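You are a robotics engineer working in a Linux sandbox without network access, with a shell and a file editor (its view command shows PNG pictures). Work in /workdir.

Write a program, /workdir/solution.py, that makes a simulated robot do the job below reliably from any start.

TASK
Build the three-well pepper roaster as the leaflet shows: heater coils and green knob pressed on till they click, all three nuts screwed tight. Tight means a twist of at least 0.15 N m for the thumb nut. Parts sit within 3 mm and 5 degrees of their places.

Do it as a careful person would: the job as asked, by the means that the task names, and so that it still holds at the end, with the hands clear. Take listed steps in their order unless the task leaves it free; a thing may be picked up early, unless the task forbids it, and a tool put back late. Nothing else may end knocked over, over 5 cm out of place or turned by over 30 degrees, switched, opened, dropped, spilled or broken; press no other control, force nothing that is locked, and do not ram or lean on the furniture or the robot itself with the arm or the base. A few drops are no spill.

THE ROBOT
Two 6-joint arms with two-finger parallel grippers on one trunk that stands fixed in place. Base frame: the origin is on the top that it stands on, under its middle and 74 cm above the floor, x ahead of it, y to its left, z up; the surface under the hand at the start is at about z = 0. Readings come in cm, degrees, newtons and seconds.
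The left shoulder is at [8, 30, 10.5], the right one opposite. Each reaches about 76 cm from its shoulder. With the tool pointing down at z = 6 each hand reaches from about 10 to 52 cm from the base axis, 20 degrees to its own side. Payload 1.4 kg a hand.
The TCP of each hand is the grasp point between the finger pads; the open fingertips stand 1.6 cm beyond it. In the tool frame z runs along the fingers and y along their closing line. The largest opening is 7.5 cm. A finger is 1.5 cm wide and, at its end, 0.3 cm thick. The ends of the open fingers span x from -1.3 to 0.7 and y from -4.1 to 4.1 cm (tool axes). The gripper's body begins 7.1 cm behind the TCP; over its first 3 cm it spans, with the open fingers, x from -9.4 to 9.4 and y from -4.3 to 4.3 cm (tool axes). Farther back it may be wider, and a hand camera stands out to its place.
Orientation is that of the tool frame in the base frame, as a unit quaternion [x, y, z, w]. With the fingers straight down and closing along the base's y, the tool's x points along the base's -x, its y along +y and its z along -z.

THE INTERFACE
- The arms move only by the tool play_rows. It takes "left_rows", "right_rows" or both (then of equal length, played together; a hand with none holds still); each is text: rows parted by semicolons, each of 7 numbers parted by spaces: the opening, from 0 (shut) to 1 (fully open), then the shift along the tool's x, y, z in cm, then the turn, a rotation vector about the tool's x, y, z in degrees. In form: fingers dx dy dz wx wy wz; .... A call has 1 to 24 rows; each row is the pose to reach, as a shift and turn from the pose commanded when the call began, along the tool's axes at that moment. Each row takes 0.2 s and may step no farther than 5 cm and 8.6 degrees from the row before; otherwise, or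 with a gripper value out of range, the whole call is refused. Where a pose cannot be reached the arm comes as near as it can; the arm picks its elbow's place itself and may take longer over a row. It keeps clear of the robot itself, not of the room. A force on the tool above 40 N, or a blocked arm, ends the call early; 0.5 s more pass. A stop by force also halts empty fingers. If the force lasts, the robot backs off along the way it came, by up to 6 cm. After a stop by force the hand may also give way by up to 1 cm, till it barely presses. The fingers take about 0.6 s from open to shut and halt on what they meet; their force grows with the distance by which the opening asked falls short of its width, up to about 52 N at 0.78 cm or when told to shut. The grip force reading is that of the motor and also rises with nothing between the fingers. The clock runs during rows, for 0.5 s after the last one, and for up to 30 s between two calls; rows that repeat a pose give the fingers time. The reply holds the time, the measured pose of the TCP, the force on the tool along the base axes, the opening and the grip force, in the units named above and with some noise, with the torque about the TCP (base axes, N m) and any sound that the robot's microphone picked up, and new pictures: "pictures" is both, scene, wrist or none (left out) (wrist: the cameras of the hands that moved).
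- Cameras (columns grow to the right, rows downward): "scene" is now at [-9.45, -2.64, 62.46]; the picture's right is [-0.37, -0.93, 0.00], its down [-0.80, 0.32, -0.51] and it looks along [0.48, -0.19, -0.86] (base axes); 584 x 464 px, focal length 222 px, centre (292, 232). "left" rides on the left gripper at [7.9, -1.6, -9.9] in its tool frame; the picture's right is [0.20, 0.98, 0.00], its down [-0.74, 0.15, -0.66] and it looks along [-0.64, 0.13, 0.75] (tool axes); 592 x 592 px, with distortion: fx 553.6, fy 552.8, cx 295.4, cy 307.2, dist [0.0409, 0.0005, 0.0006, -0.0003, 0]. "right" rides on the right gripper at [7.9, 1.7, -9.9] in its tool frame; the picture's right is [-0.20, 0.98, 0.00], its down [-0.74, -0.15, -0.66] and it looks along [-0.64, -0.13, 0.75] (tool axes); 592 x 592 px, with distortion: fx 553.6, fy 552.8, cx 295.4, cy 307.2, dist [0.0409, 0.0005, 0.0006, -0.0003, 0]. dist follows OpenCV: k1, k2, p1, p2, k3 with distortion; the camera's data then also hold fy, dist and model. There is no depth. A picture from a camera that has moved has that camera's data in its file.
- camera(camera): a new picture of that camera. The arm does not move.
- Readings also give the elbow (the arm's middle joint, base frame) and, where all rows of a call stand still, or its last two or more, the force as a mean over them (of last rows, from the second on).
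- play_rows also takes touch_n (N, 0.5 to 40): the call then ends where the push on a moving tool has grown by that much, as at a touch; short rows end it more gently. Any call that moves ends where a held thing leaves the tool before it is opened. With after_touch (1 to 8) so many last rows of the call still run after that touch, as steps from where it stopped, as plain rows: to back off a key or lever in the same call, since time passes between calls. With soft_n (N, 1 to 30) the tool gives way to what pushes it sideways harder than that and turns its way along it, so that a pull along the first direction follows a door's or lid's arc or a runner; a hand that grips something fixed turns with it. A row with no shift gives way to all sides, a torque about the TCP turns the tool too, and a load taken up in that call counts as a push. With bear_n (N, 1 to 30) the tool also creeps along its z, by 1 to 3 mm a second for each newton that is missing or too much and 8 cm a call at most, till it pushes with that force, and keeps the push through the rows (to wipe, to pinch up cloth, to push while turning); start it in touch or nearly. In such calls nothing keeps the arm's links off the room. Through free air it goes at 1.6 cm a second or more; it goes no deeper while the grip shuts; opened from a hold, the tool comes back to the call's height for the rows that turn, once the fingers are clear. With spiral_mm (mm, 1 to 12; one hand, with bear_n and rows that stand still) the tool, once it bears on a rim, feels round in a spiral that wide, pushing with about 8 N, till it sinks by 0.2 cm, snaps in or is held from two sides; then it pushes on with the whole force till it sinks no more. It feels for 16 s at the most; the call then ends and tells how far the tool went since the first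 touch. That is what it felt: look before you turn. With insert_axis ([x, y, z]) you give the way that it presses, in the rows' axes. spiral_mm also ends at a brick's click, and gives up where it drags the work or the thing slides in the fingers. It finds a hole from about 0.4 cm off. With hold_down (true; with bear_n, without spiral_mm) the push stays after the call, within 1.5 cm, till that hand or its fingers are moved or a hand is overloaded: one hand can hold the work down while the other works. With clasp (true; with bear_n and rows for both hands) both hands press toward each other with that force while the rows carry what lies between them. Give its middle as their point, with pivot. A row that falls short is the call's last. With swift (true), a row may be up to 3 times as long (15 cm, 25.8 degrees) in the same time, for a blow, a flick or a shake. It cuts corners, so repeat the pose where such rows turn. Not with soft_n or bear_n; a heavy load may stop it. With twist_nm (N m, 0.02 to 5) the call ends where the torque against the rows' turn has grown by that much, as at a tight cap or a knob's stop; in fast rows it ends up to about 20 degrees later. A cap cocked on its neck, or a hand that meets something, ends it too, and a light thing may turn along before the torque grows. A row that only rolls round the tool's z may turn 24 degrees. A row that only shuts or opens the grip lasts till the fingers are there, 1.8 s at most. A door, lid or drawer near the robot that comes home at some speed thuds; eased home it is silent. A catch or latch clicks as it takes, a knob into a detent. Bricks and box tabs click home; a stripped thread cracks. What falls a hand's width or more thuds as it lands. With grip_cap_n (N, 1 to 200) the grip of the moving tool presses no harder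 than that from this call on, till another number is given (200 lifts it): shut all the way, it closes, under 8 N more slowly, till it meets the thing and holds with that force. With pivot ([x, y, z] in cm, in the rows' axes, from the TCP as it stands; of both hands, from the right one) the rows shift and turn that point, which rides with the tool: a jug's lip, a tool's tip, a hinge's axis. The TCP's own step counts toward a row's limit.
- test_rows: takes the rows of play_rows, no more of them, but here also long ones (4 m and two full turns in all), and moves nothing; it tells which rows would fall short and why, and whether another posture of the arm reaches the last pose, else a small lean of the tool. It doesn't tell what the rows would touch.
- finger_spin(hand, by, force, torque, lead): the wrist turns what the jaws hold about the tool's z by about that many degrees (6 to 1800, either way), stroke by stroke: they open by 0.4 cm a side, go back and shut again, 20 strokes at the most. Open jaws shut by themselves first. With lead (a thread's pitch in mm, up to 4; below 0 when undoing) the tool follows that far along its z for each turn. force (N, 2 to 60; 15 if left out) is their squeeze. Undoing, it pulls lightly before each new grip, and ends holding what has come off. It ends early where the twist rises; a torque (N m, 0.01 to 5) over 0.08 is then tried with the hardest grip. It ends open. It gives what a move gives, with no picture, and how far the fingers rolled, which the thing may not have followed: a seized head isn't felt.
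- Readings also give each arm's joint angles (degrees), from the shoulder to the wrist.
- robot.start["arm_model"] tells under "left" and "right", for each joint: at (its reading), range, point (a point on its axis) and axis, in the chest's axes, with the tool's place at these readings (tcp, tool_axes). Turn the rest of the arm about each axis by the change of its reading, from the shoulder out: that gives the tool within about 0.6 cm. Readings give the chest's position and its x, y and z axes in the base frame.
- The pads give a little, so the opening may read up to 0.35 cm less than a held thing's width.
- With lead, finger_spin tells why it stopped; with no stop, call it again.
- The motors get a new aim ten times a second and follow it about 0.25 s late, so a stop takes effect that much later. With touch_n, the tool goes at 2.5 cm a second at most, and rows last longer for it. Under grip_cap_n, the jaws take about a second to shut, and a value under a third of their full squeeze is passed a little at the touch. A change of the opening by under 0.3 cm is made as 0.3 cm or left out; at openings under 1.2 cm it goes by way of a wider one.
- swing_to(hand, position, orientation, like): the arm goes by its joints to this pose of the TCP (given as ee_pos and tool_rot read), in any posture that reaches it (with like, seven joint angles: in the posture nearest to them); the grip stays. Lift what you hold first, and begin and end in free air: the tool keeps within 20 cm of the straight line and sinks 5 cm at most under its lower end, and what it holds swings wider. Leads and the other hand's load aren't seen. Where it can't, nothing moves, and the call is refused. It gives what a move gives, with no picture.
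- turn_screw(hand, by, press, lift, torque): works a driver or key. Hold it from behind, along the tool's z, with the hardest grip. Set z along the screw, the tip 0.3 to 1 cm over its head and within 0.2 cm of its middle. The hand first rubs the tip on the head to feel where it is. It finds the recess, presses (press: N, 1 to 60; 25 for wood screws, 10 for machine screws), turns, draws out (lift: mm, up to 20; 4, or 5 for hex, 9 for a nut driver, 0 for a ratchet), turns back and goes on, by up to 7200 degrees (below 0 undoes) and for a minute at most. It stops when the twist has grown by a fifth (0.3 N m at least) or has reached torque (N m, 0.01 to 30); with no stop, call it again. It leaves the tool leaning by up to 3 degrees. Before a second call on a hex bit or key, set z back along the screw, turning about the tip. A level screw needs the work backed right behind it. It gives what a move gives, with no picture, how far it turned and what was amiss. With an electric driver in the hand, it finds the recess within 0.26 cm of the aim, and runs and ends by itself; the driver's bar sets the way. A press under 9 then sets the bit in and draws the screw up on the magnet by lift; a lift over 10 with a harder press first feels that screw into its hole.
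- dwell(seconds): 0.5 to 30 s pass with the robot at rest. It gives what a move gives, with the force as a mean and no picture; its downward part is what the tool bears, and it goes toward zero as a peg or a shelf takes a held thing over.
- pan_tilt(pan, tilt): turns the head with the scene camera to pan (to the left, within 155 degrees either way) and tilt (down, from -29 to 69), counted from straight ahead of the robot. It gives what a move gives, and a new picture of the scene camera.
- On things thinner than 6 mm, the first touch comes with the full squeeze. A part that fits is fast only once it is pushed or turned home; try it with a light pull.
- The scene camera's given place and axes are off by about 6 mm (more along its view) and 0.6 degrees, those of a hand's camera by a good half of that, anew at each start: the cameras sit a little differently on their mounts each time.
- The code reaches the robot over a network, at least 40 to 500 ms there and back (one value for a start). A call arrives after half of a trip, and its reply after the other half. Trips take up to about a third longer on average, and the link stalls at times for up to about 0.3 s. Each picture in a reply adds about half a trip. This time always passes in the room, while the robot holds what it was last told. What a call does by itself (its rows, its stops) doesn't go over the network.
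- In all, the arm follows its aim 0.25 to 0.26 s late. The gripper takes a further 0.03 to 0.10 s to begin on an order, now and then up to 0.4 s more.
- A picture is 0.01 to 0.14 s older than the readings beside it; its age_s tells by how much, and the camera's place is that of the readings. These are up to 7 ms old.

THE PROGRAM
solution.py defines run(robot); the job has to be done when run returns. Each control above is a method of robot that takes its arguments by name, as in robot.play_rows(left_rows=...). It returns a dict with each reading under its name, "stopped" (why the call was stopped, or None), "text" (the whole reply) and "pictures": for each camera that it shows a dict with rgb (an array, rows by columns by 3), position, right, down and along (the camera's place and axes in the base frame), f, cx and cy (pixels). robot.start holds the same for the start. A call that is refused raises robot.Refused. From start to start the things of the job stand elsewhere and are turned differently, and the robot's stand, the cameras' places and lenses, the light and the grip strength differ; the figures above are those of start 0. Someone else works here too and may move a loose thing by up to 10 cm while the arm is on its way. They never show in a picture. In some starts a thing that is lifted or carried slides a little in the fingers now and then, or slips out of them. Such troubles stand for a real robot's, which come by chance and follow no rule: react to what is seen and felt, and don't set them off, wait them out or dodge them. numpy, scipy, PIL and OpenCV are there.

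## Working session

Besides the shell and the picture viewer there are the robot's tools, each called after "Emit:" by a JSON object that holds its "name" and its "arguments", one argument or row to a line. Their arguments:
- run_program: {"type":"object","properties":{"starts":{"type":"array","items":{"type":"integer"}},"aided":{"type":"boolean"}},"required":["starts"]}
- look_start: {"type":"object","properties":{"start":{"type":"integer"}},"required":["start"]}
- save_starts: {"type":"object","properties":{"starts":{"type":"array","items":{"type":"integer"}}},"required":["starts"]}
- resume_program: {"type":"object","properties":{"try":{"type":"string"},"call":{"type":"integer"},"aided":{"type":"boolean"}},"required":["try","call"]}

Start 0 reads:
time_s: 0.0
left_ee_pos: [39.76, 29.44, 11.79]
left_tool_rot: [-0.003, 1.0, -0.005, -0.006]
left_contact_force: [0.0, 0.2, 1.0]
left_moment: [-0.02, -0.01, -0.04]
left_finger_gap: 7.5
left_grasp_force: 0.0
left_joint angles: [0.6, 25.3, 0.0, 75.3, 80.1, 89.4, 0.9]
left_elbow: [19.31, 29.89, 34.4]
right_ee_pos: [30.64, -29.89, 12.52]
right_tool_rot: [0.004, 1.0, -0.002, -0.006]
right_contact_force: [0.0, -0.6, -0.1]
right_moment: [-0.07, 0.02, -0.02]
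right_finger_gap: 7.5
right_grasp_force: 0.0
right_joint angles: [0.3, 4.5, 0.0, 100.0, 76.2, 90.2, 0.8]
right_elbow: [10.09, -30.0, 36.8]
chest position: [-0.01, -0.0, 10.49]
chest axes: [[1.0, 0.0, 0.0], [0.0, 1.0, 0.0], [0.0, 0.0, 1.0]]
head pan, tilt: [-21.9, 59.1]
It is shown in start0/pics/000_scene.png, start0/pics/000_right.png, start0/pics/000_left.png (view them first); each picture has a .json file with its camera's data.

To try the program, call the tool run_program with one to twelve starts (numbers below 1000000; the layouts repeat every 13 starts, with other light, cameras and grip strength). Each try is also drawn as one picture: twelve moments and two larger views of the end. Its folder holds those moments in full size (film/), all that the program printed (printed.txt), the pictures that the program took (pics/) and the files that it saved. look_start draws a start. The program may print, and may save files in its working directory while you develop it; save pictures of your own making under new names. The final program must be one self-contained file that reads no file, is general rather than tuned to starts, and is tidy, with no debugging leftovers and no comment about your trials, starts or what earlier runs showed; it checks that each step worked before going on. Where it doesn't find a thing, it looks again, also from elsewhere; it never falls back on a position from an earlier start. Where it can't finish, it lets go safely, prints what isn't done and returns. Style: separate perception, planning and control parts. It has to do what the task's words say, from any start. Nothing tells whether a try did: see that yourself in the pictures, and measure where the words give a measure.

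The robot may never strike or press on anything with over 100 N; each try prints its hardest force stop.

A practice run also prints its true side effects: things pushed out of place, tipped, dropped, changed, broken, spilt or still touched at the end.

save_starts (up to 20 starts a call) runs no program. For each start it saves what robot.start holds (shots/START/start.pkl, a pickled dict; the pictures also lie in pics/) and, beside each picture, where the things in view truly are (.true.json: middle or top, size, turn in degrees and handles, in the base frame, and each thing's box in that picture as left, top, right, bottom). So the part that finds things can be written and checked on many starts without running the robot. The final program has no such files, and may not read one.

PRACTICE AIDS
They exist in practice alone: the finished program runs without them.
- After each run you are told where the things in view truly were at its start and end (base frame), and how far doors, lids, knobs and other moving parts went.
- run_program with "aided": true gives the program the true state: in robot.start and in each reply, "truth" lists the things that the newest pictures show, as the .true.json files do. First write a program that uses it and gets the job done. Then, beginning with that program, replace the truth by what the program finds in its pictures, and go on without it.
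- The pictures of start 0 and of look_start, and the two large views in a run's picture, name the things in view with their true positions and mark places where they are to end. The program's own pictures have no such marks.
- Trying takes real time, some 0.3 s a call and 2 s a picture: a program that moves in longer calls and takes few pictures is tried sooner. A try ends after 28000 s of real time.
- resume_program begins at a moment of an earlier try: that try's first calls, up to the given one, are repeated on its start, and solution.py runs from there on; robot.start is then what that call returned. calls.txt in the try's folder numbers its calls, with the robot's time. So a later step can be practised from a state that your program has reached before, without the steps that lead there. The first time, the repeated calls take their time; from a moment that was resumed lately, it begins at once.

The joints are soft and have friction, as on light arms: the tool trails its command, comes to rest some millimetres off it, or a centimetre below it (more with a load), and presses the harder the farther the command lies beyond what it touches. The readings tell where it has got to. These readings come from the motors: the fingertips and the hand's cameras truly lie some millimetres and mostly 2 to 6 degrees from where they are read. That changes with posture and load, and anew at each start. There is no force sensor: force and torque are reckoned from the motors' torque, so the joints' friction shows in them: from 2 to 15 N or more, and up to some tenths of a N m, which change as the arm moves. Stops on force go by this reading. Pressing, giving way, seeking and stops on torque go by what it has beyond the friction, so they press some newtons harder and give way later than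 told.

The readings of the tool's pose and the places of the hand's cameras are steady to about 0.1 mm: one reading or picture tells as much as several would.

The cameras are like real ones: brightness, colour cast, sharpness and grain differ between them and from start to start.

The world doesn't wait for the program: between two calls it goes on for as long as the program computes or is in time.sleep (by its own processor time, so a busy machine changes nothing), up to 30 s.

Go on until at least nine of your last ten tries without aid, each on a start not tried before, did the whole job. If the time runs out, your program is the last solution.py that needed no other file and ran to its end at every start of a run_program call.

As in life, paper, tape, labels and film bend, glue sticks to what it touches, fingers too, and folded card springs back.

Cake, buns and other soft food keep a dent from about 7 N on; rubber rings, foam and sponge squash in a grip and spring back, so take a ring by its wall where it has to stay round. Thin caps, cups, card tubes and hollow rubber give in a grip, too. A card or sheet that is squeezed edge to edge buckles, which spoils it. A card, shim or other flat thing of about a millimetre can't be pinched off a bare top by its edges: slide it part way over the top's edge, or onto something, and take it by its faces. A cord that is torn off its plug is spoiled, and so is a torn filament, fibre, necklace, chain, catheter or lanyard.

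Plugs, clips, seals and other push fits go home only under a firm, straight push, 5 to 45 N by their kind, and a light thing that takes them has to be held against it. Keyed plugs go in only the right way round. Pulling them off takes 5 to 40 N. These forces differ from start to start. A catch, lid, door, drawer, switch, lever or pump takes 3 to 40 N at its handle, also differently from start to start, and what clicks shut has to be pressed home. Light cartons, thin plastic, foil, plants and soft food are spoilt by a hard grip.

```bash
cd /workdir; ls -laR . | head -50; cat start0/pics/*.json; nproc; free -g; python3 --version
```

```text
.:
total 16
drwxr-xr-x  4 agent agent 4096 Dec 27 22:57 .
drwxr-xr-x 22 root  root  4096 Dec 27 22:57 ..
drwxr-xr-x  2 agent agent 4096 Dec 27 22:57 pics
drwxr-xr-x  3 agent agent 4096 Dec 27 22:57 start0

./pics:
total 8
drwxr-xr-x 2 agent agent 4096 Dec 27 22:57 .
drwxr-xr-x 4 agent agent 4096 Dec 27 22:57 ..

./start0:
total 12
drwxr-xr-x 3 agent agent 4096 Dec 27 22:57 .
drwxr-xr-x 4 agent agent 4096 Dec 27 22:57 ..
drwxr-xr-x 2 agent agent 4096 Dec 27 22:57 pics

./start0/pics:
total 1244
drwxr-xr-x 2 agent agent   4096 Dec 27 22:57 .
drwxr-xr-x 3 agent agent   4096 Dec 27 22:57 ..
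-rw-r--r-- 1 agent agent    274 Jan  1  1970 000_left.json
-rw-r--r-- 1 agent agent 372651 Jan  1  1970 000_left.png
-rw-r--r-- 1 agent agent    276 Jan  1  1970 000_right.json
-rw-r--r-- 1 agent agent 503230 Jan  1  1970 000_right.png
-rw-r--r-- 1 agent agent    195 Jan  1  1970 000_scene.json
-rw-r--r-- 1 agent agent 376397 Jan  1  1970 000_scene.png
{"position": [32.04, 27.92, 21.83], "right": [-0.2076, 0.9782, -0.0064], "down": [0.7461, 0.1625, 0.6457], "along": [0.6327, 0.1292, -0.7636], "f": 553.6, "cx": 295.4, "cy": 307.2, "fy": 552.8, "dist": [0.0409, 0.0005, 0.0006, -0.0003, 0], "model": "radial", "age_s": 0.029}{"position": [22.91, -28.18, 22.53], "right": [0.2128, 0.9771, -0.0056], "down": [0.7446, -0.1584, 0.6484], "along": [0.6328, -0.1421, -0.7612], "f": 553.6, "cx": 295.4, "cy": 307.2, "fy": 552.8, "dist": [0.0409, 0.0005, 0.0006, -0.0003, 0], "model": "radial", "age_s": 0.048}{"position": [-9.45, -2.64, 62.46], "right": [-0.3736, -0.9276, 0.0], "down": [-0.7963, 0.3207, -0.5129], "along": [0.4757, -0.1916, -0.8585], "f": 222.5, "cx": 292.0, "cy": 232.0, "age_s": 0.03}2
               total        used        free      shared  buff/cache   available
Mem:               3           0           3           0           0           3
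Swap:              0           0           0
Python 3.13.15
```

View /workdir/start0/pics/000_scene.png

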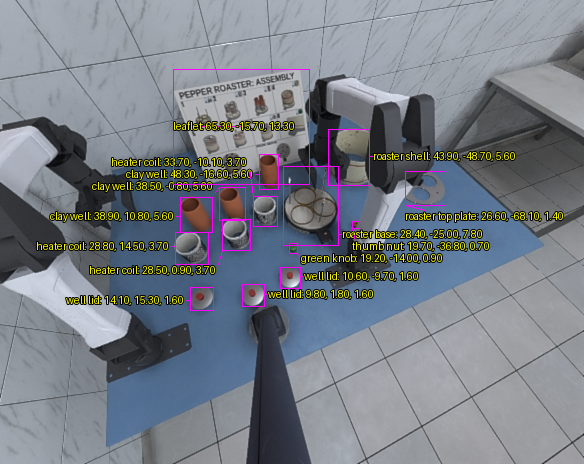

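View /workdir/start0/pics/000_right.png

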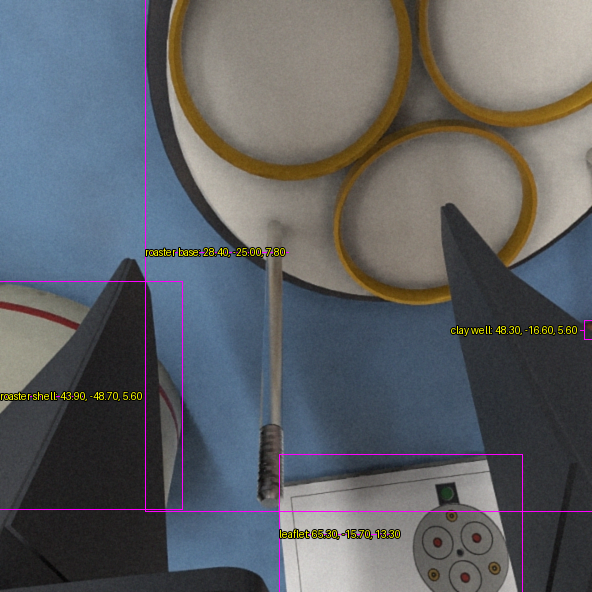

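View /workdir/start0/pics/000_left.png

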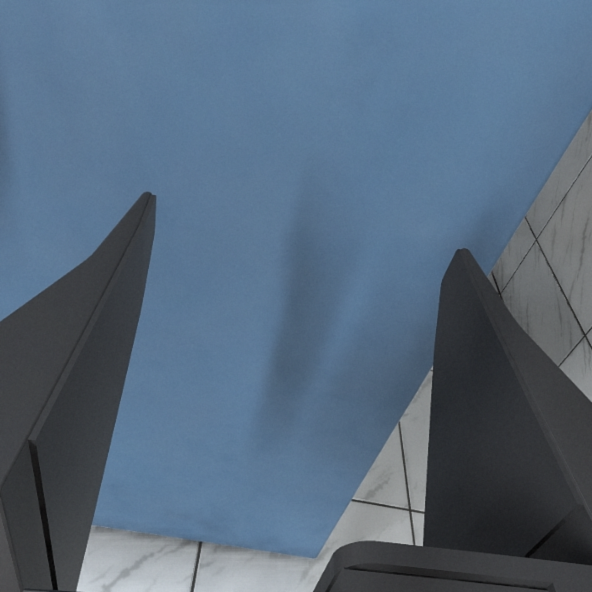

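Emit:
{"name": "save_starts", "arguments": {
  "starts": [0,1,2,3,4,5,6,7,8,9,10,11,12]
}}

```text
shots/0: start.pkl, pics/000_scene.true.json, pics/000_right.true.json, pics/000_left.true.json
shots/1: start.pkl, pics/000_scene.true.json, pics/000_right.true.json, pics/000_left.true.json
shots/2: start.pkl, pics/000_scene.true.json, pics/000_right.true.json, pics/000_left.true.json
start 3: the simulator could not run this start; take another
shots/4: start.pkl, pics/000_scene.true.json, pics/000_right.true.json, pics/000_left.true.json
start 5: the simulator could not run this start; take another
shots/6: start.pkl, pics/000_scene.true.json, pics/000_right.true.json, pics/000_left.true.json
shots/7: start.pkl, pics/000_scene.true.json, pics/000_right.true.json, pics/000_left.true.json
shots/8: start.pkl, pics/000_scene.true.json, pics/000_right.true.json, pics/000_left.true.json
shots/9: start.pkl, pics/000_scene.true.json, pics/000_right.true.json, pics/000_left.true.json
shots/10: start.pkl, pics/000_scene.true.json, pics/000_right.true.json, pics/000_left.true.json
shots/11: start.pkl, pics/000_scene.true.json, pics/000_right.true.json, pics/000_left.true.json
shots/12: start.pkl, pics/000_scene.true.json, pics/000_right.true.json, pics/000_left.true.json
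```

Emit:
{"name": "look_start", "arguments": {
  "start": 1
}}

```text
time_s: 0.0
left_ee_pos: [39.83, 29.44, 13.22]
left_tool_rot: [-0.002, 1.0, -0.006, -0.005]
left_contact_force: [0.2, -0.3, -0.7]
left_moment: [0.02, -0.02, 0.02]
left_finger_gap: 7.49
left_grasp_force: 0.2
left_joint angles: [0.5, 25.7, 0.0, 71.5, 83.5, 89.3, 0.7]
left_elbow: [19.39, 29.89, 34.29]
right_ee_pos: [39.96, -29.49, 13.27]
right_tool_rot: [-0.006, 1.0, 0.006, 0.009]
right_contact_force: [-0.2, 0.4, 0.3]
right_moment: [0.03, 0.02, 0.02]
right_finger_gap: 7.49
right_grasp_force: 0.1
right_joint angles: [0.5, 24.3, 0.0, 73.0, 81.6, 89.3, -0.1]
right_elbow: [18.91, -29.9, 34.59]
chest position: [0.01, 0.01, 10.49]
chest axes: [[1.0, 0.0, 0.0], [0.0, 1.0, 0.0], [0.0, 0.0, 1.0]]
head pan, tilt: [-21.8, 58.7]
pictures: runs/002_start1/pics/000_scene.png, runs/002_start1/pics/000_right.png, runs/002_start1/pics/000_left.png
```

```bash
cd /workdir; ls -R shots/0 runs; cat shots/0/pics/000_scene.true.json; echo; cat shots/0/pics/000_right.true.json; echo; python3 -c "
import pickle
s=pickle.load(open('shots/0/start.pkl','rb'))
for k,v in s.items():
    if k=='pictures':
        for c,p in v.items(): print(c,{a:(b.shape if hasattr(b,'shape') else b) for a,b in p.items()})
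    else: print(k,':',v)
"
```

```text
runs:
002_start1

runs/002_start1:
pics

runs/002_start1/pics:
000_left.json
000_left.png
000_right.json
000_right.png
000_scene.json
000_scene.png

shots/0:
pics
start.pkl

shots/0/pics:
000_left.json
000_left.png
000_left.true.json
000_right.json
000_right.png
000_right.true.json
000_scene.json
000_scene.png
000_scene.true.json
{"time_s": 0.0, "things": [{"name": "roaster base", "centre": [28.4, -25.0, 7.8], "size": [18.8, 23.0, 15.6], "yaw": -90.0, "tilt": 0, "foot_top_z": [0.0, 15.6], "box": [283, 166, 338, 245]}, {"name": "clay well", "centre": [48.3, -16.6, 5.6], "size": [6.0, 6.0, 11.2], "yaw": -75.0, "tilt": 0, "foot_top_z": [0.0, 11.2], "box": [259, 154, 278, 189]}, {"name": "clay well", "centre": [38.5, -0.8, 5.6], "size": [6.0, 6.0, 11.2], "yaw": -93.0, "tilt": 0, "foot_top_z": [0.0, 11.2], "box": [219, 187, 245, 220]}, {"name": "clay well", "centre": [38.9, 10.8, 5.6], "size": [6.0, 6.0, 11.2], "yaw": -110.0, "tilt": 0, "foot_top_z": [0.0, 11.2], "box": [180, 197, 212, 232]}, {"name": "roaster shell", "centre": [43.9, -48.7, 5.6], "size": [18.0, 18.0, 11.2], "yaw": -88.0, "tilt": 0, "foot_top_z": [0.0, 11.2], "box": [328, 129, 369, 185]}, {"name": "roaster top plate", "centre": [26.6, -68.1, 1.4], "size": [18.6, 18.6, 2.8], "yaw": -58.0, "tilt": 0, "foot_top_z": [0.0, 2.8], "box": [405, 171, 445, 205]}, {"name": "well lid", "centre": [10.6, -9.7, 1.6], "size": [6.1, 6.1, 3.2], "yaw": -56.0, "tilt": 0, "foot_top_z": [0.0, 3.2], "box": [280, 267, 300, 288]}, {"name": "well lid", "centre": [9.8, 1.8, 1.6], "size": [6.1, 6.1, 3.2], "yaw": -70.0, "tilt": 0, "foot_top_z": [0.0, 3.2], "box": [242, 284, 264, 306]}, {"name": "well lid", "centre": [14.1, 15.3, 1.6], "size": [6.1, 6.1, 3.2], "yaw": -100.0, "tilt": 0, "foot_top_z":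 [0.0, 3.2], "box": [190, 287, 213, 310]}, {"name": "heater coil", "centre": [33.7, -10.1, 3.7], "size": [7.0, 7.0, 7.4], "yaw": -96.0, "tilt": 0, "foot_top_z": [0.0, 7.4], "box": [253, 196, 277, 226]}, {"name": "heater coil", "centre": [28.5, 0.9, 3.7], "size": [7.0, 7.0, 7.4], "yaw": -80.0, "tilt": 0, "foot_top_z": [0.0, 7.4], "box": [222, 219, 250, 250]}, {"name": "heater coil", "centre": [28.8, 14.5, 3.7], "size": [7.0, 7.0, 7.4], "yaw": -98.0, "tilt": 0, "foot_top_z": [0.0, 7.4], "box": [175, 232, 208, 264]}, {"name": "thumb nut", "centre": [19.7, -36.8, 0.7], "size": [2.3, 2.3, 1.4], "yaw": -115.0, "tilt": 0, "foot_top_z": [0.0, 1.4], "box": [352, 221, 359, 228]}, {"name": "green knob", "centre": [19.2, -14.0, 0.9], "size": [2.7, 2.7, 1.8], "yaw": -111.0, "tilt": 0, "foot_top_z": [0.0, 1.8], "box": [289, 243, 297, 253]}, {"name": "leaflet", "centre": [65.3, -15.7, 13.3], "size": [42.0, 19.3, 26.5], "yaw": -92.0, "tilt": 0, "foot_top_z": [0.0, 26.5], "box": [173, 69, 309, 184]}]}
{"time_s": 0.0, "things": [{"name": "roaster base", "centre": [28.4, -25.0, 7.8], "size": [18.8, 23.0, 15.6], "yaw": -90.0, "tilt": 0, "foot_top_z": [0.0, 15.6], "box": [145, -5, 608, 511]}, {"name": "clay well", "centre": [48.3, -16.6, 5.6], "size": [6.0, 6.0, 11.2], "yaw": -75.0, "tilt": 0, "foot_top_z": [0.0, 11.2], "box": [584, 320, 605, 339]}, {"name": "clay well", "centre": [38.5, -0.8, 5.6], "size": [6.0, 6.0, 11.2], "yaw": -93.0, "tilt": 0, "foot_top_z": [0.0, 11.2]}, {"name": "clay well", "centre": [38.9, 10.8, 5.6], "size": [6.0, 6.0, 11.2], "yaw": -110.0, "tilt": 0, "foot_top_z": [0.0, 11.2]}, {"name": "roaster shell", "centre": [43.9, -48.7, 5.6], "size": [18.0, 18.0, 11.2], "yaw": -88.0, "tilt": 0, "foot_top_z": [0.0, 11.2], "box": [-16, 281, 182, 509]}, {"name": "roaster top plate",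 "centre": [26.6, -68.1, 1.4], "size": [18.6, 18.6, 2.8], "yaw": -58.0, "tilt": 0, "foot_top_z": [0.0, 2.8]}, {"name": "well lid", "centre": [10.6, -9.7, 1.6], "size": [6.1, 6.1, 3.2], "yaw": -56.0, "tilt": 0, "foot_top_z": [0.0, 3.2]}, {"name": "well lid", "centre": [9.8, 1.8, 1.6], "size": [6.1, 6.1, 3.2], "yaw": -70.0, "tilt": 0, "foot_top_z": [0.0, 3.2]}, {"name": "well lid", "centre": [14.1, 15.3, 1.6], "size": [6.1, 6.1, 3.2], "yaw": -100.0, "tilt": 0, "foot_top_z": [0.0, 3.2]}, {"name": "heater coil", "centre": [33.7, -10.1, 3.7], "size": [7.0, 7.0, 7.4], "yaw": -96.0, "tilt": 0, "foot_top_z": [0.0, 7.4]}, {"name": "heater coil", "centre": [28.5, 0.9, 3.7], "size": [7.0, 7.0, 7.4], "yaw": -80.0, "tilt": 0, "foot_top_z": [0.0, 7.4]}, {"name": "heater coil", "centre": [28.8, 14.5, 3.7], "size": [7.0, 7.0, 7.4], "yaw": -98.0, "tilt": 0, "foot_top_z": [0.0, 7.4]}, {"name": "thumb nut", "centre": [19.7, -36.8, 0.7], "size": [2.3, 2.3, 1.4], "yaw": -115.0, "tilt": 0, "foot_top_z": [0.0, 1.4]}, {"name": "green knob", "centre": [19.2, -14.0, 0.9], "size": [2.7, 2.7, 1.8], "yaw": -111.0, "tilt": 0, "foot_top_z": [0.0, 1.8]}, {"name": "leaflet", "centre": [65.3, -15.7, 13.3], "size": [42.0, 19.3, 26.5], "yaw": -92.0, "tilt": 0, "foot_top_z": [0.0, 26.5], "box": [279, 454, 522, 618]}]}
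stopped : None
text : time_s: 0.0
left_ee_pos: [39.76, 29.44, 11.79]
left_tool_rot: [-0.003, 1.0, -0.005, -0.006]
left_contact_force: [0.0, 0.2, 1.0]
left_moment: [-0.02, -0.01, -0.04]
left_finger_gap: 7.5
left_grasp_force: 0.0
left_joint angles: [0.6, 25.3, 0.0, 75.3, 80.1, 89.4, 0.9]
left_elbow: [19.31, 29.89, 34.4]
right_ee_pos: [30.64, -29.89, 12.52]
right_tool_rot: [0.004, 1.0, -0.002, -0.006]
right_contact_force: [0.0, -0.6, -0.1]
right_moment: [-0.07, 0.02, -0.02]
right_finger_gap: 7.5
right_grasp_force: 0.0
right_joint angles: [0.3, 4.5, 0.0, 100.0, 76.2, 90.2, 0.8]
right_elbow: [10.09, -30.0, 36.8]
chest position: [-0.01, -0.0, 10.49]
chest axes: [[1.0, 0.0, 0.0], [0.0, 1.0, 0.0], [0.0, 0.0, 1.0]]
head pan, tilt: [-21.9, 59.1]
time_s : 0.0
left_ee_pos : [39.76, 29.44, 11.79]
left_tool_rot : [-0.003, 1.0, -0.005, -0.006]
left_contact_force : [0.0, 0.2, 1.0]
left_moment : [-0.02, -0.01, -0.04]
left_finger_gap : 7.5
left_grasp_force : 0.0
left_joint angles : [0.6, 25.3, 0.0, 75.3, 80.1, 89.4, 0.9]
left_elbow : [19.31, 29.89, 34.4]
right_ee_pos : [30.64, -29.89, 12.52]
right_tool_rot : [0.004, 1.0, -0.002, -0.006]
right_contact_force : [0.0, -0.6, -0.1]
right_moment : [-0.07, 0.02, -0.02]
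right_finger_gap : 7.5
right_grasp_force : 0.0
right_joint angles : [0.3, 4.5, 0.0, 100.0, 76.2, 90.2, 0.8]
right_elbow : [10.09, -30.0, 36.8]
chest position : [-0.01, -0.0, 10.49]
chest axes : [[1.0, 0.0, 0.0], [0.0, 1.0, 0.0], [0.0, 0.0, 1.0]]
head pan, tilt : [-21.9, 59.1]
scene {'position': (3,), 'right': (3,), 'down': (3,), 'along': (3,), 'f': 222.5, 'cx': 292.0, 'cy': 232.0, 'age_s': 0.03, 'rgb': (464, 584, 3)}
right {'position': (3,), 'right': (3,), 'down': (3,), 'along': (3,), 'f': 553.6, 'cx': 295.4, 'cy': 307.2, 'fy': 552.8, 'dist': (5,), 'model': 'radial', 'age_s': 0.048, 'rgb': (592, 592, 3)}
left {'position': (3,), 'right': (3,), 'down': (3,), 'along': (3,), 'f': 553.6, 'cx': 295.4, 'cy': 307.2, 'fy': 552.8, 'dist': (5,), 'model': 'radial', 'age_s': 0.029, 'rgb': (592, 592, 3)}
arm_model : {'left': {'at': [0.55, 25.31, 0.0, 75.3, 80.12, 89.41, 0.86], 'range': [[-148.0, 173.0], [-88.0, 118.0], [0.0, 0.0], [2.0, 175.0], [-88.0, 88.0], [2.0, 178.0], [-118.0, 118.0]], 'point': [[6.0, 30.0, -4.09], [8.0, 29.98, 0.0], [8.0, 29.98, 0.0], [19.29, 29.87, 23.87], [44.47, 29.63, 25.26], [48.33, 29.59, 17.81], [44.33, 29.59, 14.33]], 'axis': [[0.0, 0.0, -1.0], [0.0096, 1.0, 0.0], [0.0, 0.0, 0.0], [0.0096, 1.0, 0.0], [0.0096, 1.0, 0.0], [0.9999, -0.0096, -0.0126], [0.0127, 0.0101, 0.9999]], 'slides': [False, False, False, False, False, False, False], 'tcp': [39.77, 29.44, 1.29], 'tool_axes': [[-0.9999, -0.0054, 0.0128], [-0.0055, 0.9999, -0.01], [-0.0127, -0.0101, -0.9999]]}, 'right': {'at': [0.26, 4.54, 0.0, 99.96, 76.17, 90.24, 0.79], 'range': [[-148.0, 173.0], [-88.0, 118.0], [0.0, 0.0], [2.0, 175.0], [-88.0, 88.0], [2.0, 178.0], [-118.0, 118.0]], 'point': [[6.0, -30.0, -4.09], [8.0, -29.99, 0.0], [8.0, -29.99, 0.0], [10.09, -29.98, 26.32], [35.31, -29.87, 25.99], [39.17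, -29.85, 18.55], [35.18, -29.88, 15.06]], 'axis': [[0.0, 0.0, 1.0], [-0.0045, 1.0, 0.0], [0.0, 0.0, 0.0], [-0.0045, 1.0, 0.0], [-0.0045, 1.0, 0.0], [-0.9999, -0.0045, 0.0118], [-0.0118, -0.0043, -0.9999]], 'slides': [False, False, False, False, False, False, False], 'tcp': [30.63, -29.9, 2.02], 'tool_axes': [[-0.9999, 0.0093, 0.0118], [0.0093, 0.9999, -0.0044], [-0.0118, -0.0043, -0.9999]]}}
```

View /workdir/runs/002_start1/pics/000_scene.png

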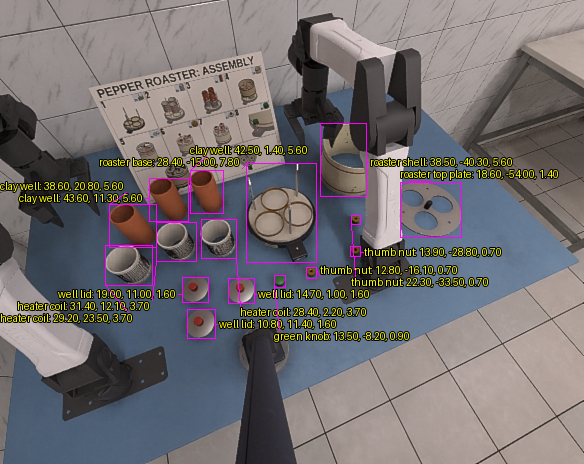

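```bash
cd /workdir; python3 -c "
import json,pickle,glob
from PIL import Image
ss=[0,1,2,4,6,7,8,9,10,11,12]
for s in ss:
    t=json.load(open(f'shots/{s}/pics/000_scene.true.json'))['things']
    st=pickle.load(open(f'shots/{s}/start.pkl','rb'))
    print('START',s, st['pictures']['scene']['f'], st['pictures']['scene']['rgb'].shape, st['pictures']['scene']['position'], st['pictures']['right']['f'],st['pictures']['right']['rgb'].shape, st['left_ee_pos'], st['right_ee_pos'], st['head pan, tilt'])
    for x in t: print('   ',x['name'],x['centre'],x['size'],x['yaw'])
W=Image.new('RGB',(584*3,464*2))
for i,s in enumerate(ss[2:8]):
    W.paste(Image.open(f'shots/{s}/pics/000_scene.png'),((i%3)*584,(i//3)*464))
W.save('/tmp/m1.png')
"
```

```text
START 0 222.5 (464, 584, 3) [-9.45 -2.64 62.46] 553.6 (592, 592, 3) [39.76, 29.44, 11.79] [30.64, -29.89, 12.52] [-21.9, 59.1]
    roaster base [28.4, -25.0, 7.8] [18.8, 23.0, 15.6] -90.0
    clay well [48.3, -16.6, 5.6] [6.0, 6.0, 11.2] -75.0
    clay well [38.5, -0.8, 5.6] [6.0, 6.0, 11.2] -93.0
    clay well [38.9, 10.8, 5.6] [6.0, 6.0, 11.2] -110.0
    roaster shell [43.9, -48.7, 5.6] [18.0, 18.0, 11.2] -88.0
    roaster top plate [26.6, -68.1, 1.4] [18.6, 18.6, 2.8] -58.0
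    well lid [10.6, -9.7, 1.6] [6.1, 6.1, 3.2] -56.0
    well lid [9.8, 1.8, 1.6] [6.1, 6.1, 3.2] -70.0
    well lid [14.1, 15.3, 1.6] [6.1, 6.1, 3.2] -100.0
    heater coil [33.7, -10.1, 3.7] [7.0, 7.0, 7.4] -96.0
    heater coil [28.5, 0.9, 3.7] [7.0, 7.0, 7.4] -80.0
    heater coil [28.8, 14.5, 3.7] [7.0, 7.0, 7.4] -98.0
    thumb nut [19.7, -36.8, 0.7] [2.3, 2.3, 1.4] -115.0
    green knob [19.2, -14.0, 0.9] [2.7, 2.7, 1.8] -111.0
    leaflet [65.3, -15.7, 13.3] [42.0, 19.3, 26.5] -92.0
START 1 275.5 (464, 584, 3) [-9.4  -2.64 62.5 ] 553.6 (592, 592, 3) [39.83, 29.44, 13.22] [39.96, -29.49, 13.27] [-21.8, 58.7]
    roaster base [28.4, -15.0, 7.8] [18.8, 23.0, 15.6] -90.0
    clay well [42.5, 1.4, 5.6] [6.0, 6.0, 11.2] -103.0
    clay well [43.6, 11.3, 5.6] [6.0, 6.0, 11.2] -101.0
    clay well [38.6, 20.8, 5.6] [6.0, 6.0, 11.2] -77.0
    roaster shell [38.5, -40.3, 5.6] [18.0, 18.0, 11.2] -109.0
    roaster top plate [18.6, -54.0, 1.4] [18.6, 18.6, 2.8] -68.0
    well lid [14.7, 1.0, 1.6] [6.1, 6.1, 3.2] -125.0
    well lid [19.0, 11.0, 1.6] [6.1, 6.1, 3.2] -99.0
    well lid [10.8, 11.4, 1.6] [6.1, 6.1, 3.2] -91.0
    heater coil [28.4, 2.2, 3.7] [7.0, 7.0, 7.4] -82.0
    heater coil [31.4, 12.1, 3.7] [7.0, 7.0, 7.4] -91.0
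    heater coil [29.2, 23.5, 3.7] [7.0, 7.0, 7.4] -90.0
    thumb nut [12.8, -16.1, 0.7] [2.3, 2.3, 1.4] -78.0
    thumb nut [13.9, -28.8, 0.7] [2.3, 2.3, 1.4] -118.0
    thumb nut [22.3, -33.5, 0.7] [2.3, 2.3, 1.4] -109.0
    green knob [13.5, -8.2, 0.9] [2.7, 2.7, 1.8] -83.0
START 2 246.6 (464, 584, 3) [-9.08 -2.71 62.85] 553.6 (592, 592, 3) [39.74, 29.49, 11.26] [39.86, -29.52, 12.11] [-21.4, 56.0]
    roaster base [26.4, -24.6, 7.8] [18.8, 23.0, 15.6] -92.0
    clay well [42.5, -7.6, 5.6] [6.0, 6.0, 11.2] -90.0
    clay well [43.0, 1.7, 5.6] [6.0, 6.0, 11.2] -109.0
    clay well [38.4, 14.3, 5.6] [6.0, 6.0, 11.2] -90.0
    roaster shell [40.0, -48.7, 5.6] [18.0, 18.0, 11.2] -105.0
    roaster top plate [23.2, -64.6, 1.4] [18.6, 18.6, 2.8] -57.0
    well lid [20.9, -8.5, 1.6] [6.1, 6.1, 3.2] -109.0
    well lid [12.4, 2.0, 1.6] [6.1, 6.1, 3.2] -102.0
    well lid [11.6, 12.0, 1.6] [6.1, 6.1, 3.2] -75.0
    heater coil [32.3, -7.1, 3.7] [7.0, 7.0, 7.4] -94.0
    heater coil [33.9, 2.6, 3.7] [7.0, 7.0, 7.4] -92.0
    heater coil [28.9, 12.5, 3.7] [7.0, 7.0, 7.4] -89.0
    green knob [17.1, -17.1, 0.9] [2.7, 2.7, 1.8] -87.0
    leaflet [65.0, -20.7, 13.3] [42.0, 19.3, 26.5] -95.0
START 4 262.6 (464, 584, 3) [-9.03 -0.1  62.37] 553.6 (592, 592, 3) [38.86, 21.98, 12.47] [39.79, -29.52, 12.2] [-0.8, 59.8]
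    roaster base [30.0, 5.5, 7.8] [18.8, 23.0, 15.6] -88.0
    clay well [40.5, 22.3, 5.6] [6.0, 6.0, 11.2] -86.0
    clay well [38.0, 32.6, 5.6] [6.0, 6.0, 11.2] -94.0
    clay well [39.9, 43.9, 5.6] [6.0, 6.0, 11.2] -70.0
    roaster shell [40.5, -20.7, 5.6] [18.0, 18.0, 11.2] -70.0
    roaster top plate [27.5, -36.8, 1.4] [18.6, 18.6, 2.8] -72.0
    well lid [6.5, 12.6, 1.6] [6.1, 6.1, 3.2] -66.0
    well lid [20.4, 32.9, 1.6] [6.1, 6.1, 3.2] -109.0
    well lid [13.6, 41.5, 1.6] [6.1, 6.1, 3.2] -91.0
    heater coil [30.9, 21.1, 3.7] [7.0, 7.0, 7.4] -97.0
    heater coil [29.4, 30.8, 3.7] [7.0, 7.0, 7.4] -92.0
    thumb nut [13.5, 3.3, 0.7] [2.3, 2.3, 1.4] -85.0
    thumb nut [14.2, -3.5, 0.7] [2.3, 2.3, 1.4] -116.0
    thumb nut [12.1, -16.0, 0.7] [2.3, 2.3, 1.4] -117.0
    green knob [14.7, 14.5, 0.9] [2.7, 2.7, 1.8] -103.0
    leaflet [63.1, 15.9, 13.3] [42.0, 19.3, 26.5] -85.0
START 6 289.8 (464, 584, 3) [-9.44 -2.54 62.43] 553.6 (592, 592, 3) [39.61, 29.4, 11.47] [39.89, -29.35, 12.21] [-21.1, 59.4]
    roaster base [28.4, -15.0, 7.8] [18.8, 23.0, 15.6] -90.0
    clay well [44.9, -8.7, 5.6] [6.0, 6.0, 11.2] -100.0
    clay well [45.9, 9.3, 5.6] [6.0, 6.0, 11.2] -124.0
    clay well [42.7, 20.1, 5.6] [6.0, 6.0, 11.2] -107.0
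    roaster shell [40.5, -38.0, 5.6] [18.0, 18.0, 11.2] -89.0
    roaster top plate [21.3, -54.7, 1.4] [18.6, 18.6, 2.8] -63.0
    well lid [26.7, -0.2, 1.6] [6.1, 6.1, 3.2] -97.0
    well lid [15.1, 1.8, 1.6] [6.1, 6.1, 3.2] -95.0
    well lid [11.2, 11.7, 1.6] [6.1, 6.1, 3.2] -104.0
    heater coil [36.3, 1.0, 3.7] [7.0, 7.0, 7.4] -89.0
    heater coil [27.9, 11.0, 3.7] [7.0, 7.0, 7.4] -92.0
    heater coil [28.2, 26.4, 3.7] [7.0, 7.0, 7.4] -98.0
    thumb nut [12.6, -17.2, 0.7] [2.3, 2.3, 1.4] -68.0
    thumb nut [26.2, -35.2, 0.7] [2.3, 2.3, 1.4] -125.0
    green knob [15.0, -10.3, 0.9] [2.7, 2.7, 1.8] -108.0
    leaflet [62.2, -26.7, 13.3] [42.0, 19.3, 26.5] -92.0
START 7 286.0 (464, 584, 3) [-9.05 -2.1  62.66] 553.6 (592, 592, 3) [39.73, 29.43, 11.72] [30.6, -29.91, 12.53] [-16.8, 57.5]
    roaster base [28.4, -25.0, 7.8] [18.8, 23.0, 15.6] -90.0
    clay well [40.2, -8.4, 5.6] [6.0, 6.0, 11.2] -107.0
    clay well [37.9, 2.2, 5.6] [6.0, 6.0, 11.2] -95.0
    clay well [39.5, 12.6, 5.6] [6.0, 6.0, 11.2] -117.0
    roaster shell [39.0, -50.4, 5.6] [18.0, 18.0, 11.2] -97.0
    roaster top plate [21.3, -61.7, 1.4] [18.6, 18.6, 2.8] -86.0
    well lid [16.2, -8.8, 1.6] [6.1, 6.1, 3.2] -114.0
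    well lid [17.9, 2.2, 1.6] [6.1, 6.1, 3.2] -101.0
    well lid [9.8, 13.2, 1.6] [6.1, 6.1, 3.2] -90.0
    heater coil [28.3, -8.4, 3.7] [7.0, 7.0, 7.4] -88.0
    heater coil [28.6, 1.2, 3.7] [7.0, 7.0, 7.4] -82.0
    heater coil [29.8, 16.6, 3.7] [7.0, 7.0, 7.4] -103.0
    thumb nut [18.0, -37.4, 0.7] [2.3, 2.3, 1.4] -89.0
    green knob [13.7, -21.5, 0.9] [2.7, 2.7, 1.8] -108.0
    leaflet [60.5, -16.0, 13.3] [42.0, 19.3, 26.5] -101.0
START 8 299.0 (464, 584, 3) [-9.37  0.2  62.04] 553.6 (592, 592, 3) [39.72, 29.45, 11.46] [39.86, -29.44, 12.21] [1.7, 62.6]
    roaster base [32.6, 5.5, 7.8] [18.8, 23.0, 15.6] -91.0
    clay well [41.4, 21.9, 5.6] [6.0, 6.0, 11.2] -86.0
    clay well [37.9, 29.9, 5.6] [6.0, 6.0, 11.2] -96.0
    clay well [47.8, 34.8, 5.6] [6.0, 6.0, 11.2] -101.0
    roaster shell [34.1, -16.4, 5.6] [18.0, 18.0, 11.2] -87.0
    roaster top plate [22.1, -31.3, 1.4] [18.6, 18.6, 2.8] -86.0
    well lid [18.2, 23.4, 1.6] [6.1, 6.1, 3.2] -72.0
    well lid [16.4, 32.8, 1.6] [6.1, 6.1, 3.2] -78.0
    well lid [14.8, 42.6, 1.6] [6.1, 6.1, 3.2] -76.0
    heater coil [29.4, 20.6, 3.7] [7.0, 7.0, 7.4] -92.0
    heater coil [28.7, 30.7, 3.7] [7.0, 7.0, 7.4] -105.0
    heater coil [32.5, 43.6, 3.7] [7.0, 7.0, 7.4] -60.0
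    thumb nut [17.6, -7.1, 0.7] [2.3, 2.3, 1.4] -77.0
    thumb nut [12.7, -8.1, 0.7] [2.3, 2.3, 1.4] -80.0
    thumb nut [7.5, -10.5, 0.7] [2.3, 2.3, 1.4] -73.0
    green knob [15.4, 3.6, 0.9] [2.7, 2.7, 1.8] -110.0
START 9 226.9 (464, 584, 3) [-9.28 -2.96 62.74] 553.6 (592, 592, 3) [39.72, 29.43, 11.37] [38.75, -21.9, 12.16] [-23.8, 56.8]
    roaster base [27.1, -24.7, 7.8] [18.8, 23.0, 15.6] -90.0
    clay well [42.7, -10.4, 5.6] [6.0, 6.0, 11.2] -90.0
    clay well [38.6, 2.0, 5.6] [6.0, 6.0, 11.2] -71.0
    clay well [40.7, 15.0, 5.6] [6.0, 6.0, 11.2] -59.0
    roaster shell [36.5, -49.0, 5.6] [18.0, 18.0, 11.2] -98.0
    roaster top plate [18.0, -65.8, 1.4] [18.6, 18.6, 2.8] -103.0
    well lid [7.6, -15.1, 1.6] [6.1, 6.1, 3.2] -119.0
    well lid [18.2, 2.1, 1.6] [6.1, 6.1, 3.2] -118.0
    well lid [20.4, 12.5, 1.6] [6.1, 6.1, 3.2] -103.0
    heater coil [33.5, -8.0, 3.7] [7.0, 7.0, 7.4] -82.0
    heater coil [28.8, 3.0, 3.7] [7.0, 7.0, 7.4] -87.0
    heater coil [30.6, 14.7, 3.7] [7.0, 7.0, 7.4] -97.0
    thumb nut [16.0, -46.5, 0.7] [2.3, 2.3, 1.4] -113.0
    green knob [18.3, -18.8, 0.9] [2.7, 2.7, 1.8] -117.0
    leaflet [59.9, -18.2, 13.3] [42.0, 19.3, 26.5] -94.0
START 10 272.6 (464, 584, 3) [-9.3  -2.7  61.47] 553.6 (592, 592, 3) [39.77, 29.45, 11.58] [38.85, -22.11, 12.25] [-22.0, 61.2]
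    roaster base [28.5, -14.0, 7.8] [18.8, 23.0, 15.6] -90.0
    clay well [47.5, -9.8, 5.6] [6.0, 6.0, 11.2] -103.0
    clay well [43.1, 8.2, 5.6] [6.0, 6.0, 11.2] -93.0
    clay well [45.9, 18.4, 5.6] [6.0, 6.0, 11.2] -81.0
    roaster shell [38.8, -37.6, 5.6] [18.0, 18.0, 11.2] -82.0
    roaster top plate [21.7, -54.4, 1.4] [18.6, 18.6, 2.8] -61.0
    well lid [9.5, -8.7, 1.6] [6.1, 6.1, 3.2] -65.0
    well lid [19.3, 3.0, 1.6] [6.1, 6.1, 3.2] -64.0
    well lid [15.4, 23.8, 1.6] [6.1, 6.1, 3.2] -96.0
    heater coil [29.7, 1.4, 3.7] [7.0, 7.0, 7.4] -81.0
    heater coil [33.1, 11.0, 3.7] [7.0, 7.0, 7.4] -98.0
    heater coil [33.2, 24.1, 3.7] [7.0, 7.0, 7.4] -109.0
    thumb nut [24.7, -32.3, 0.7] [2.3, 2.3, 1.4] -84.0
    thumb nut [16.3, -28.9, 0.7] [2.3, 2.3, 1.4] -72.0
    thumb nut [22.9, -27.8, 0.7] [2.3, 2.3, 1.4] -69.0
    green knob [18.0, -6.0, 0.9] [2.7, 2.7, 1.8] -98.0
START 11 233.8 (464, 584, 3) [-9.34  0.42 62.08] 553.6 (592, 592, 3) [39.89, 29.64, 13.3] [39.76, -29.5, 12.49] [3.6, 62.3]
    roaster base [30.3, 5.8, 7.8] [18.8, 23.0, 15.6] -89.0
    clay well [43.1, 21.6, 5.6] [6.0, 6.0, 11.2] -78.0
    clay well [41.8, 30.8, 5.6] [6.0, 6.0, 11.2] -83.0
    clay well [38.5, 39.0, 5.6] [6.0, 6.0, 11.2] -99.0
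    roaster shell [38.2, -16.1, 5.6] [18.0, 18.0, 11.2] -92.0
    roaster top plate [35.5, -35.5, 1.4] [18.6, 18.6, 2.8] -68.0
    well lid [8.1, 13.1, 1.6] [6.1, 6.1, 3.2] -70.0
    well lid [20.5, 24.8, 1.6] [6.1, 6.1, 3.2] -97.0
    well lid [17.8, 43.8, 1.6] [6.1, 6.1, 3.2] -112.0
    heater coil [30.7, 20.7, 3.7] [7.0, 7.0, 7.4] -91.0
    heater coil [31.6, 29.8, 3.7] [7.0, 7.0, 7.4] -98.0
    thumb nut [25.4, -12.3, 0.7] [2.3, 2.3, 1.4] -86.0
    thumb nut [8.8, -2.3, 0.7] [2.3, 2.3, 1.4] -68.0
    thumb nut [23.0, -19.3, 0.7] [2.3, 2.3, 1.4] -57.0
    green knob [13.6, 4.3, 0.9] [2.7, 2.7, 1.8] -101.0
    leaflet [65.8, 12.4, 13.3] [42.0, 19.3, 26.5] -91.0
START 12 289.7 (464, 584, 3) [-9.59 -2.74 62.37] 553.6 (592, 592, 3) [39.78, 29.41, 12.01] [39.84, -29.49, 12.16] [-23.2, 59.8]
    roaster base [28.4, -25.0, 7.8] [18.8, 23.0, 15.6] -90.0
    clay well [46.3, -17.1, 5.6] [6.0, 6.0, 11.2] -115.0
    clay well [45.0, -2.5, 5.6] [6.0, 6.0, 11.2] -71.0
    clay well [38.4, 14.3, 5.6] [6.0, 6.0, 11.2] -68.0
    roaster shell [41.4, -48.1, 5.6] [18.0, 18.0, 11.2] -61.0
    roaster top plate [16.7, -61.7, 1.4] [18.6, 18.6, 2.8] -76.0
    well lid [9.5, -16.8, 1.6] [6.1, 6.1, 3.2] -95.0
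    well lid [18.8, -2.0, 1.6] [6.1, 6.1, 3.2] -111.0
    well lid [8.7, 10.8, 1.6] [6.1, 6.1, 3.2] -123.0
    heater coil [32.7, -6.9, 3.7] [7.0, 7.0, 7.4] -91.0
    heater coil [30.2, 3.2, 3.7] [7.0, 7.0, 7.4] -90.0
    heater coil [29.2, 14.4, 3.7] [7.0, 7.0, 7.4] -90.0
    green knob [16.6, -13.7, 0.9] [2.7, 2.7, 1.8] -70.0
    leaflet [65.9, -27.4, 13.3] [42.0, 19.3, 26.5] -90.0
```

View /tmp/m1.png

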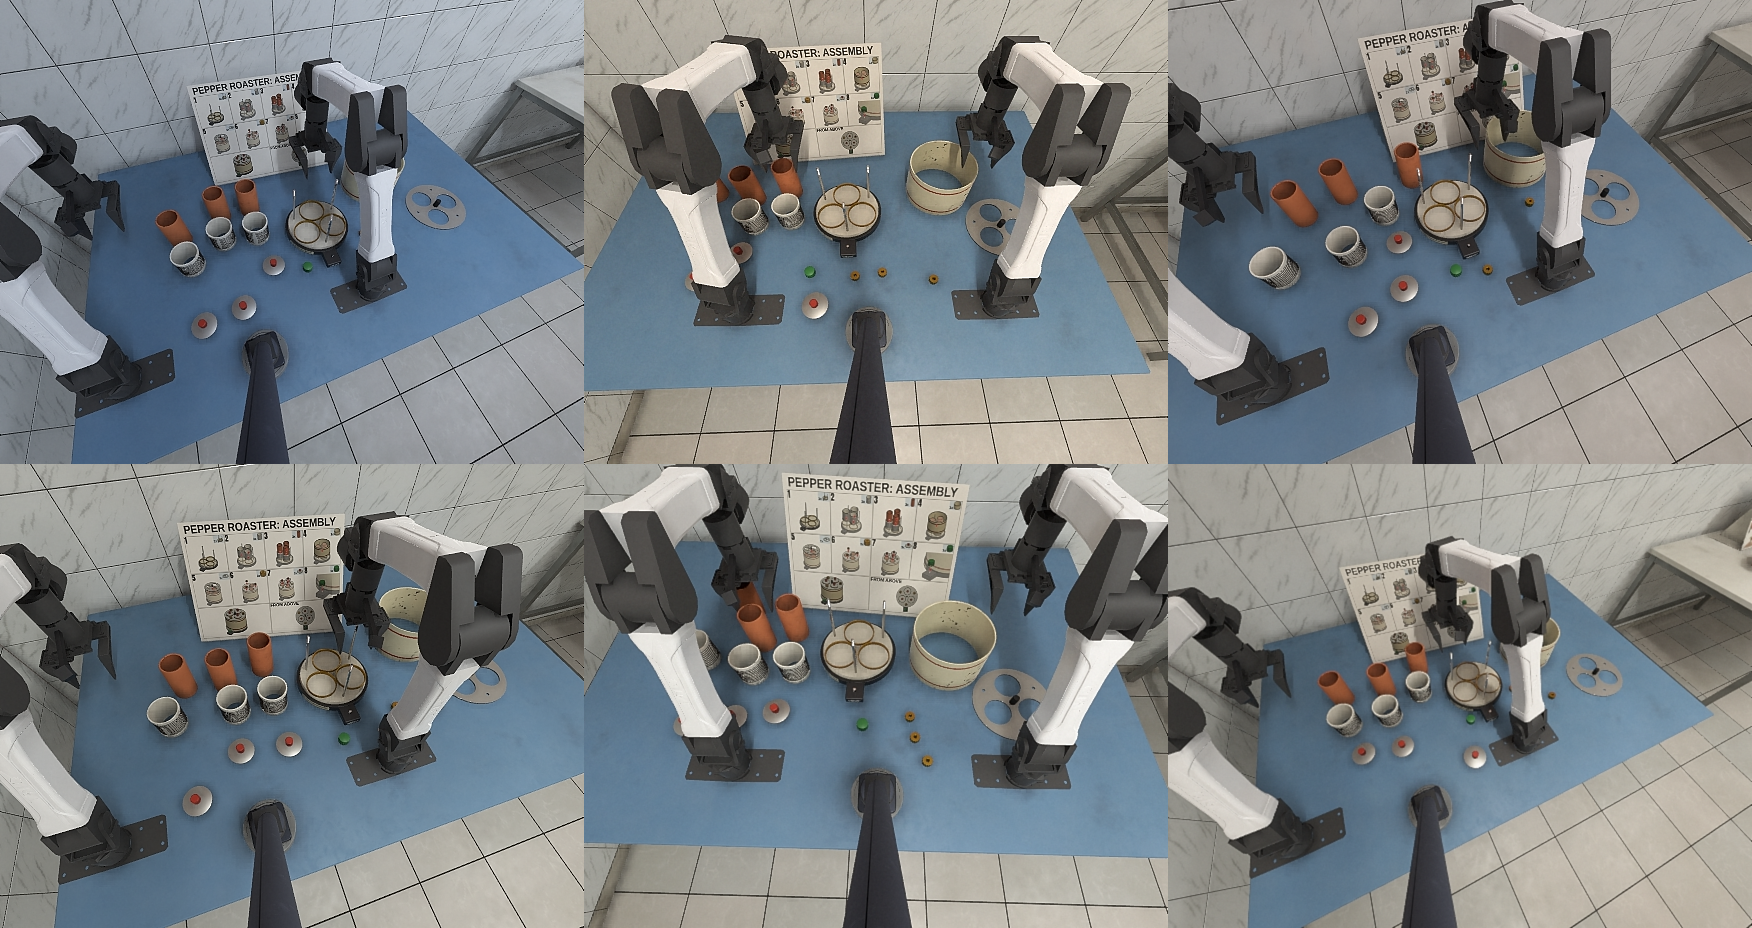

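```bash
mkdir -p /workdir/dev && cd /workdir/dev && cat > lib0.py <<'EOF'
import numpy as np, pickle, time, os
from scipy.spatial.transform import Rotation as Rot
import cv2

def R_of(q): return Rot.from_quat(q).as_matrix()
def down(yaw=0.0, pitch=0.0, roll=0.0):
    R0=np.diag([-1.,1,-1])
    return Rot.from_euler('z',yaw,degrees=True).as_matrix()@Rot.from_euler('y',-pitch,degrees=True).as_matrix()@Rot.from_euler('x',roll,degrees=True).as_matrix()@R0

class Arm:
    def __init__(s,robot,side):
        s.r=robot; s.side=side; s.last=robot.start
        s.cp=np.array(s.last[side+'_ee_pos']); s.cR=R_of(s.last[side+'_tool_rot']); s.g=s.last[side+'_finger_gap']/7.5
        s.g=min(s.g,1)
    @property
    def p(s): return np.array(s.last[s.side+'_ee_pos'])
    @property
    def R(s): return R_of(s.last[s.side+'_tool_rot'])
    def go(s,p,R=None,g=None,step=3.0,hold=0,pics=None,**kw):
        p=np.array(p,float); R=s.cR if R is None else R
        if g is not None: s.g=g
        while True:
            d=s.cR.T@(p-s.cp); w=Rot.from_matrix(s.cR.T@R).as_rotvec(degrees=True)
            n=max(1,int(np.ceil(max(np.linalg.norm(d)/step,np.linalg.norm(w)/7))))
            m=min(n,24-hold)
            fr=[(i+1)/n for i in range(m)]; fr+= [fr[-1]]*hold
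            rows=';'.join(' '.join('%.3f'%v for v in [s.g,*(d*f),*(w*f)]) for f in fr)
            k=dict(kw)
            if m==n and pics: k['pictures']=pics
            s.last=s.r.play_rows(**{s.side+'_rows':rows},**k)
            s.cp=s.cp+s.cR@d*fr[-1]; s.cR=s.cR@Rot.from_rotvec(w*fr[-1],degrees=True).as_matrix()
            if s.last['stopped']:
                print('STOPPED',s.last['stopped']); s.cp=s.p; s.cR=s.R; return s.last
            if m==n: return s.last
EOF
cat > e1.py <<'EOF'
def run(robot):
    print(os.getcwd(), os.listdir('.'), os.path.exists('/workdir/dev'))
    print([a for a in dir(robot) if not a.startswith('_')])
    L=Arm(robot,'left'); R=Arm(robot,'right')
    L.go([38,29,30]); R.go([38,-29,30])
    r=L.go([48,16,24],down(-15,25),pics='wrist'); print(r['text']); print(r.keys())
    r=L.go([52,18,24],down(-0,35),pics='wrist'); print(r['text'])
    r=L.go([52,5,24],down(-10,35),pics='wrist'); print(r['text'])
    r=L.go([52,5,17],down(-10,35),pics='wrist'); print(r['text'])
    r=L.go([48,16,30],down(-15,25))
    r=L.go([30,12,25],down(-30,-15),pics='both'); print(r['text'])
    print(r.get('truth'))
EOF
cat lib0.py e1.py > ../solution.py; cat ../shots/8/pics/000_left.true.json | python3 -m json.tool | grep -A12 leaflet | tr -d '\n '
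```

```text
(no output)
```

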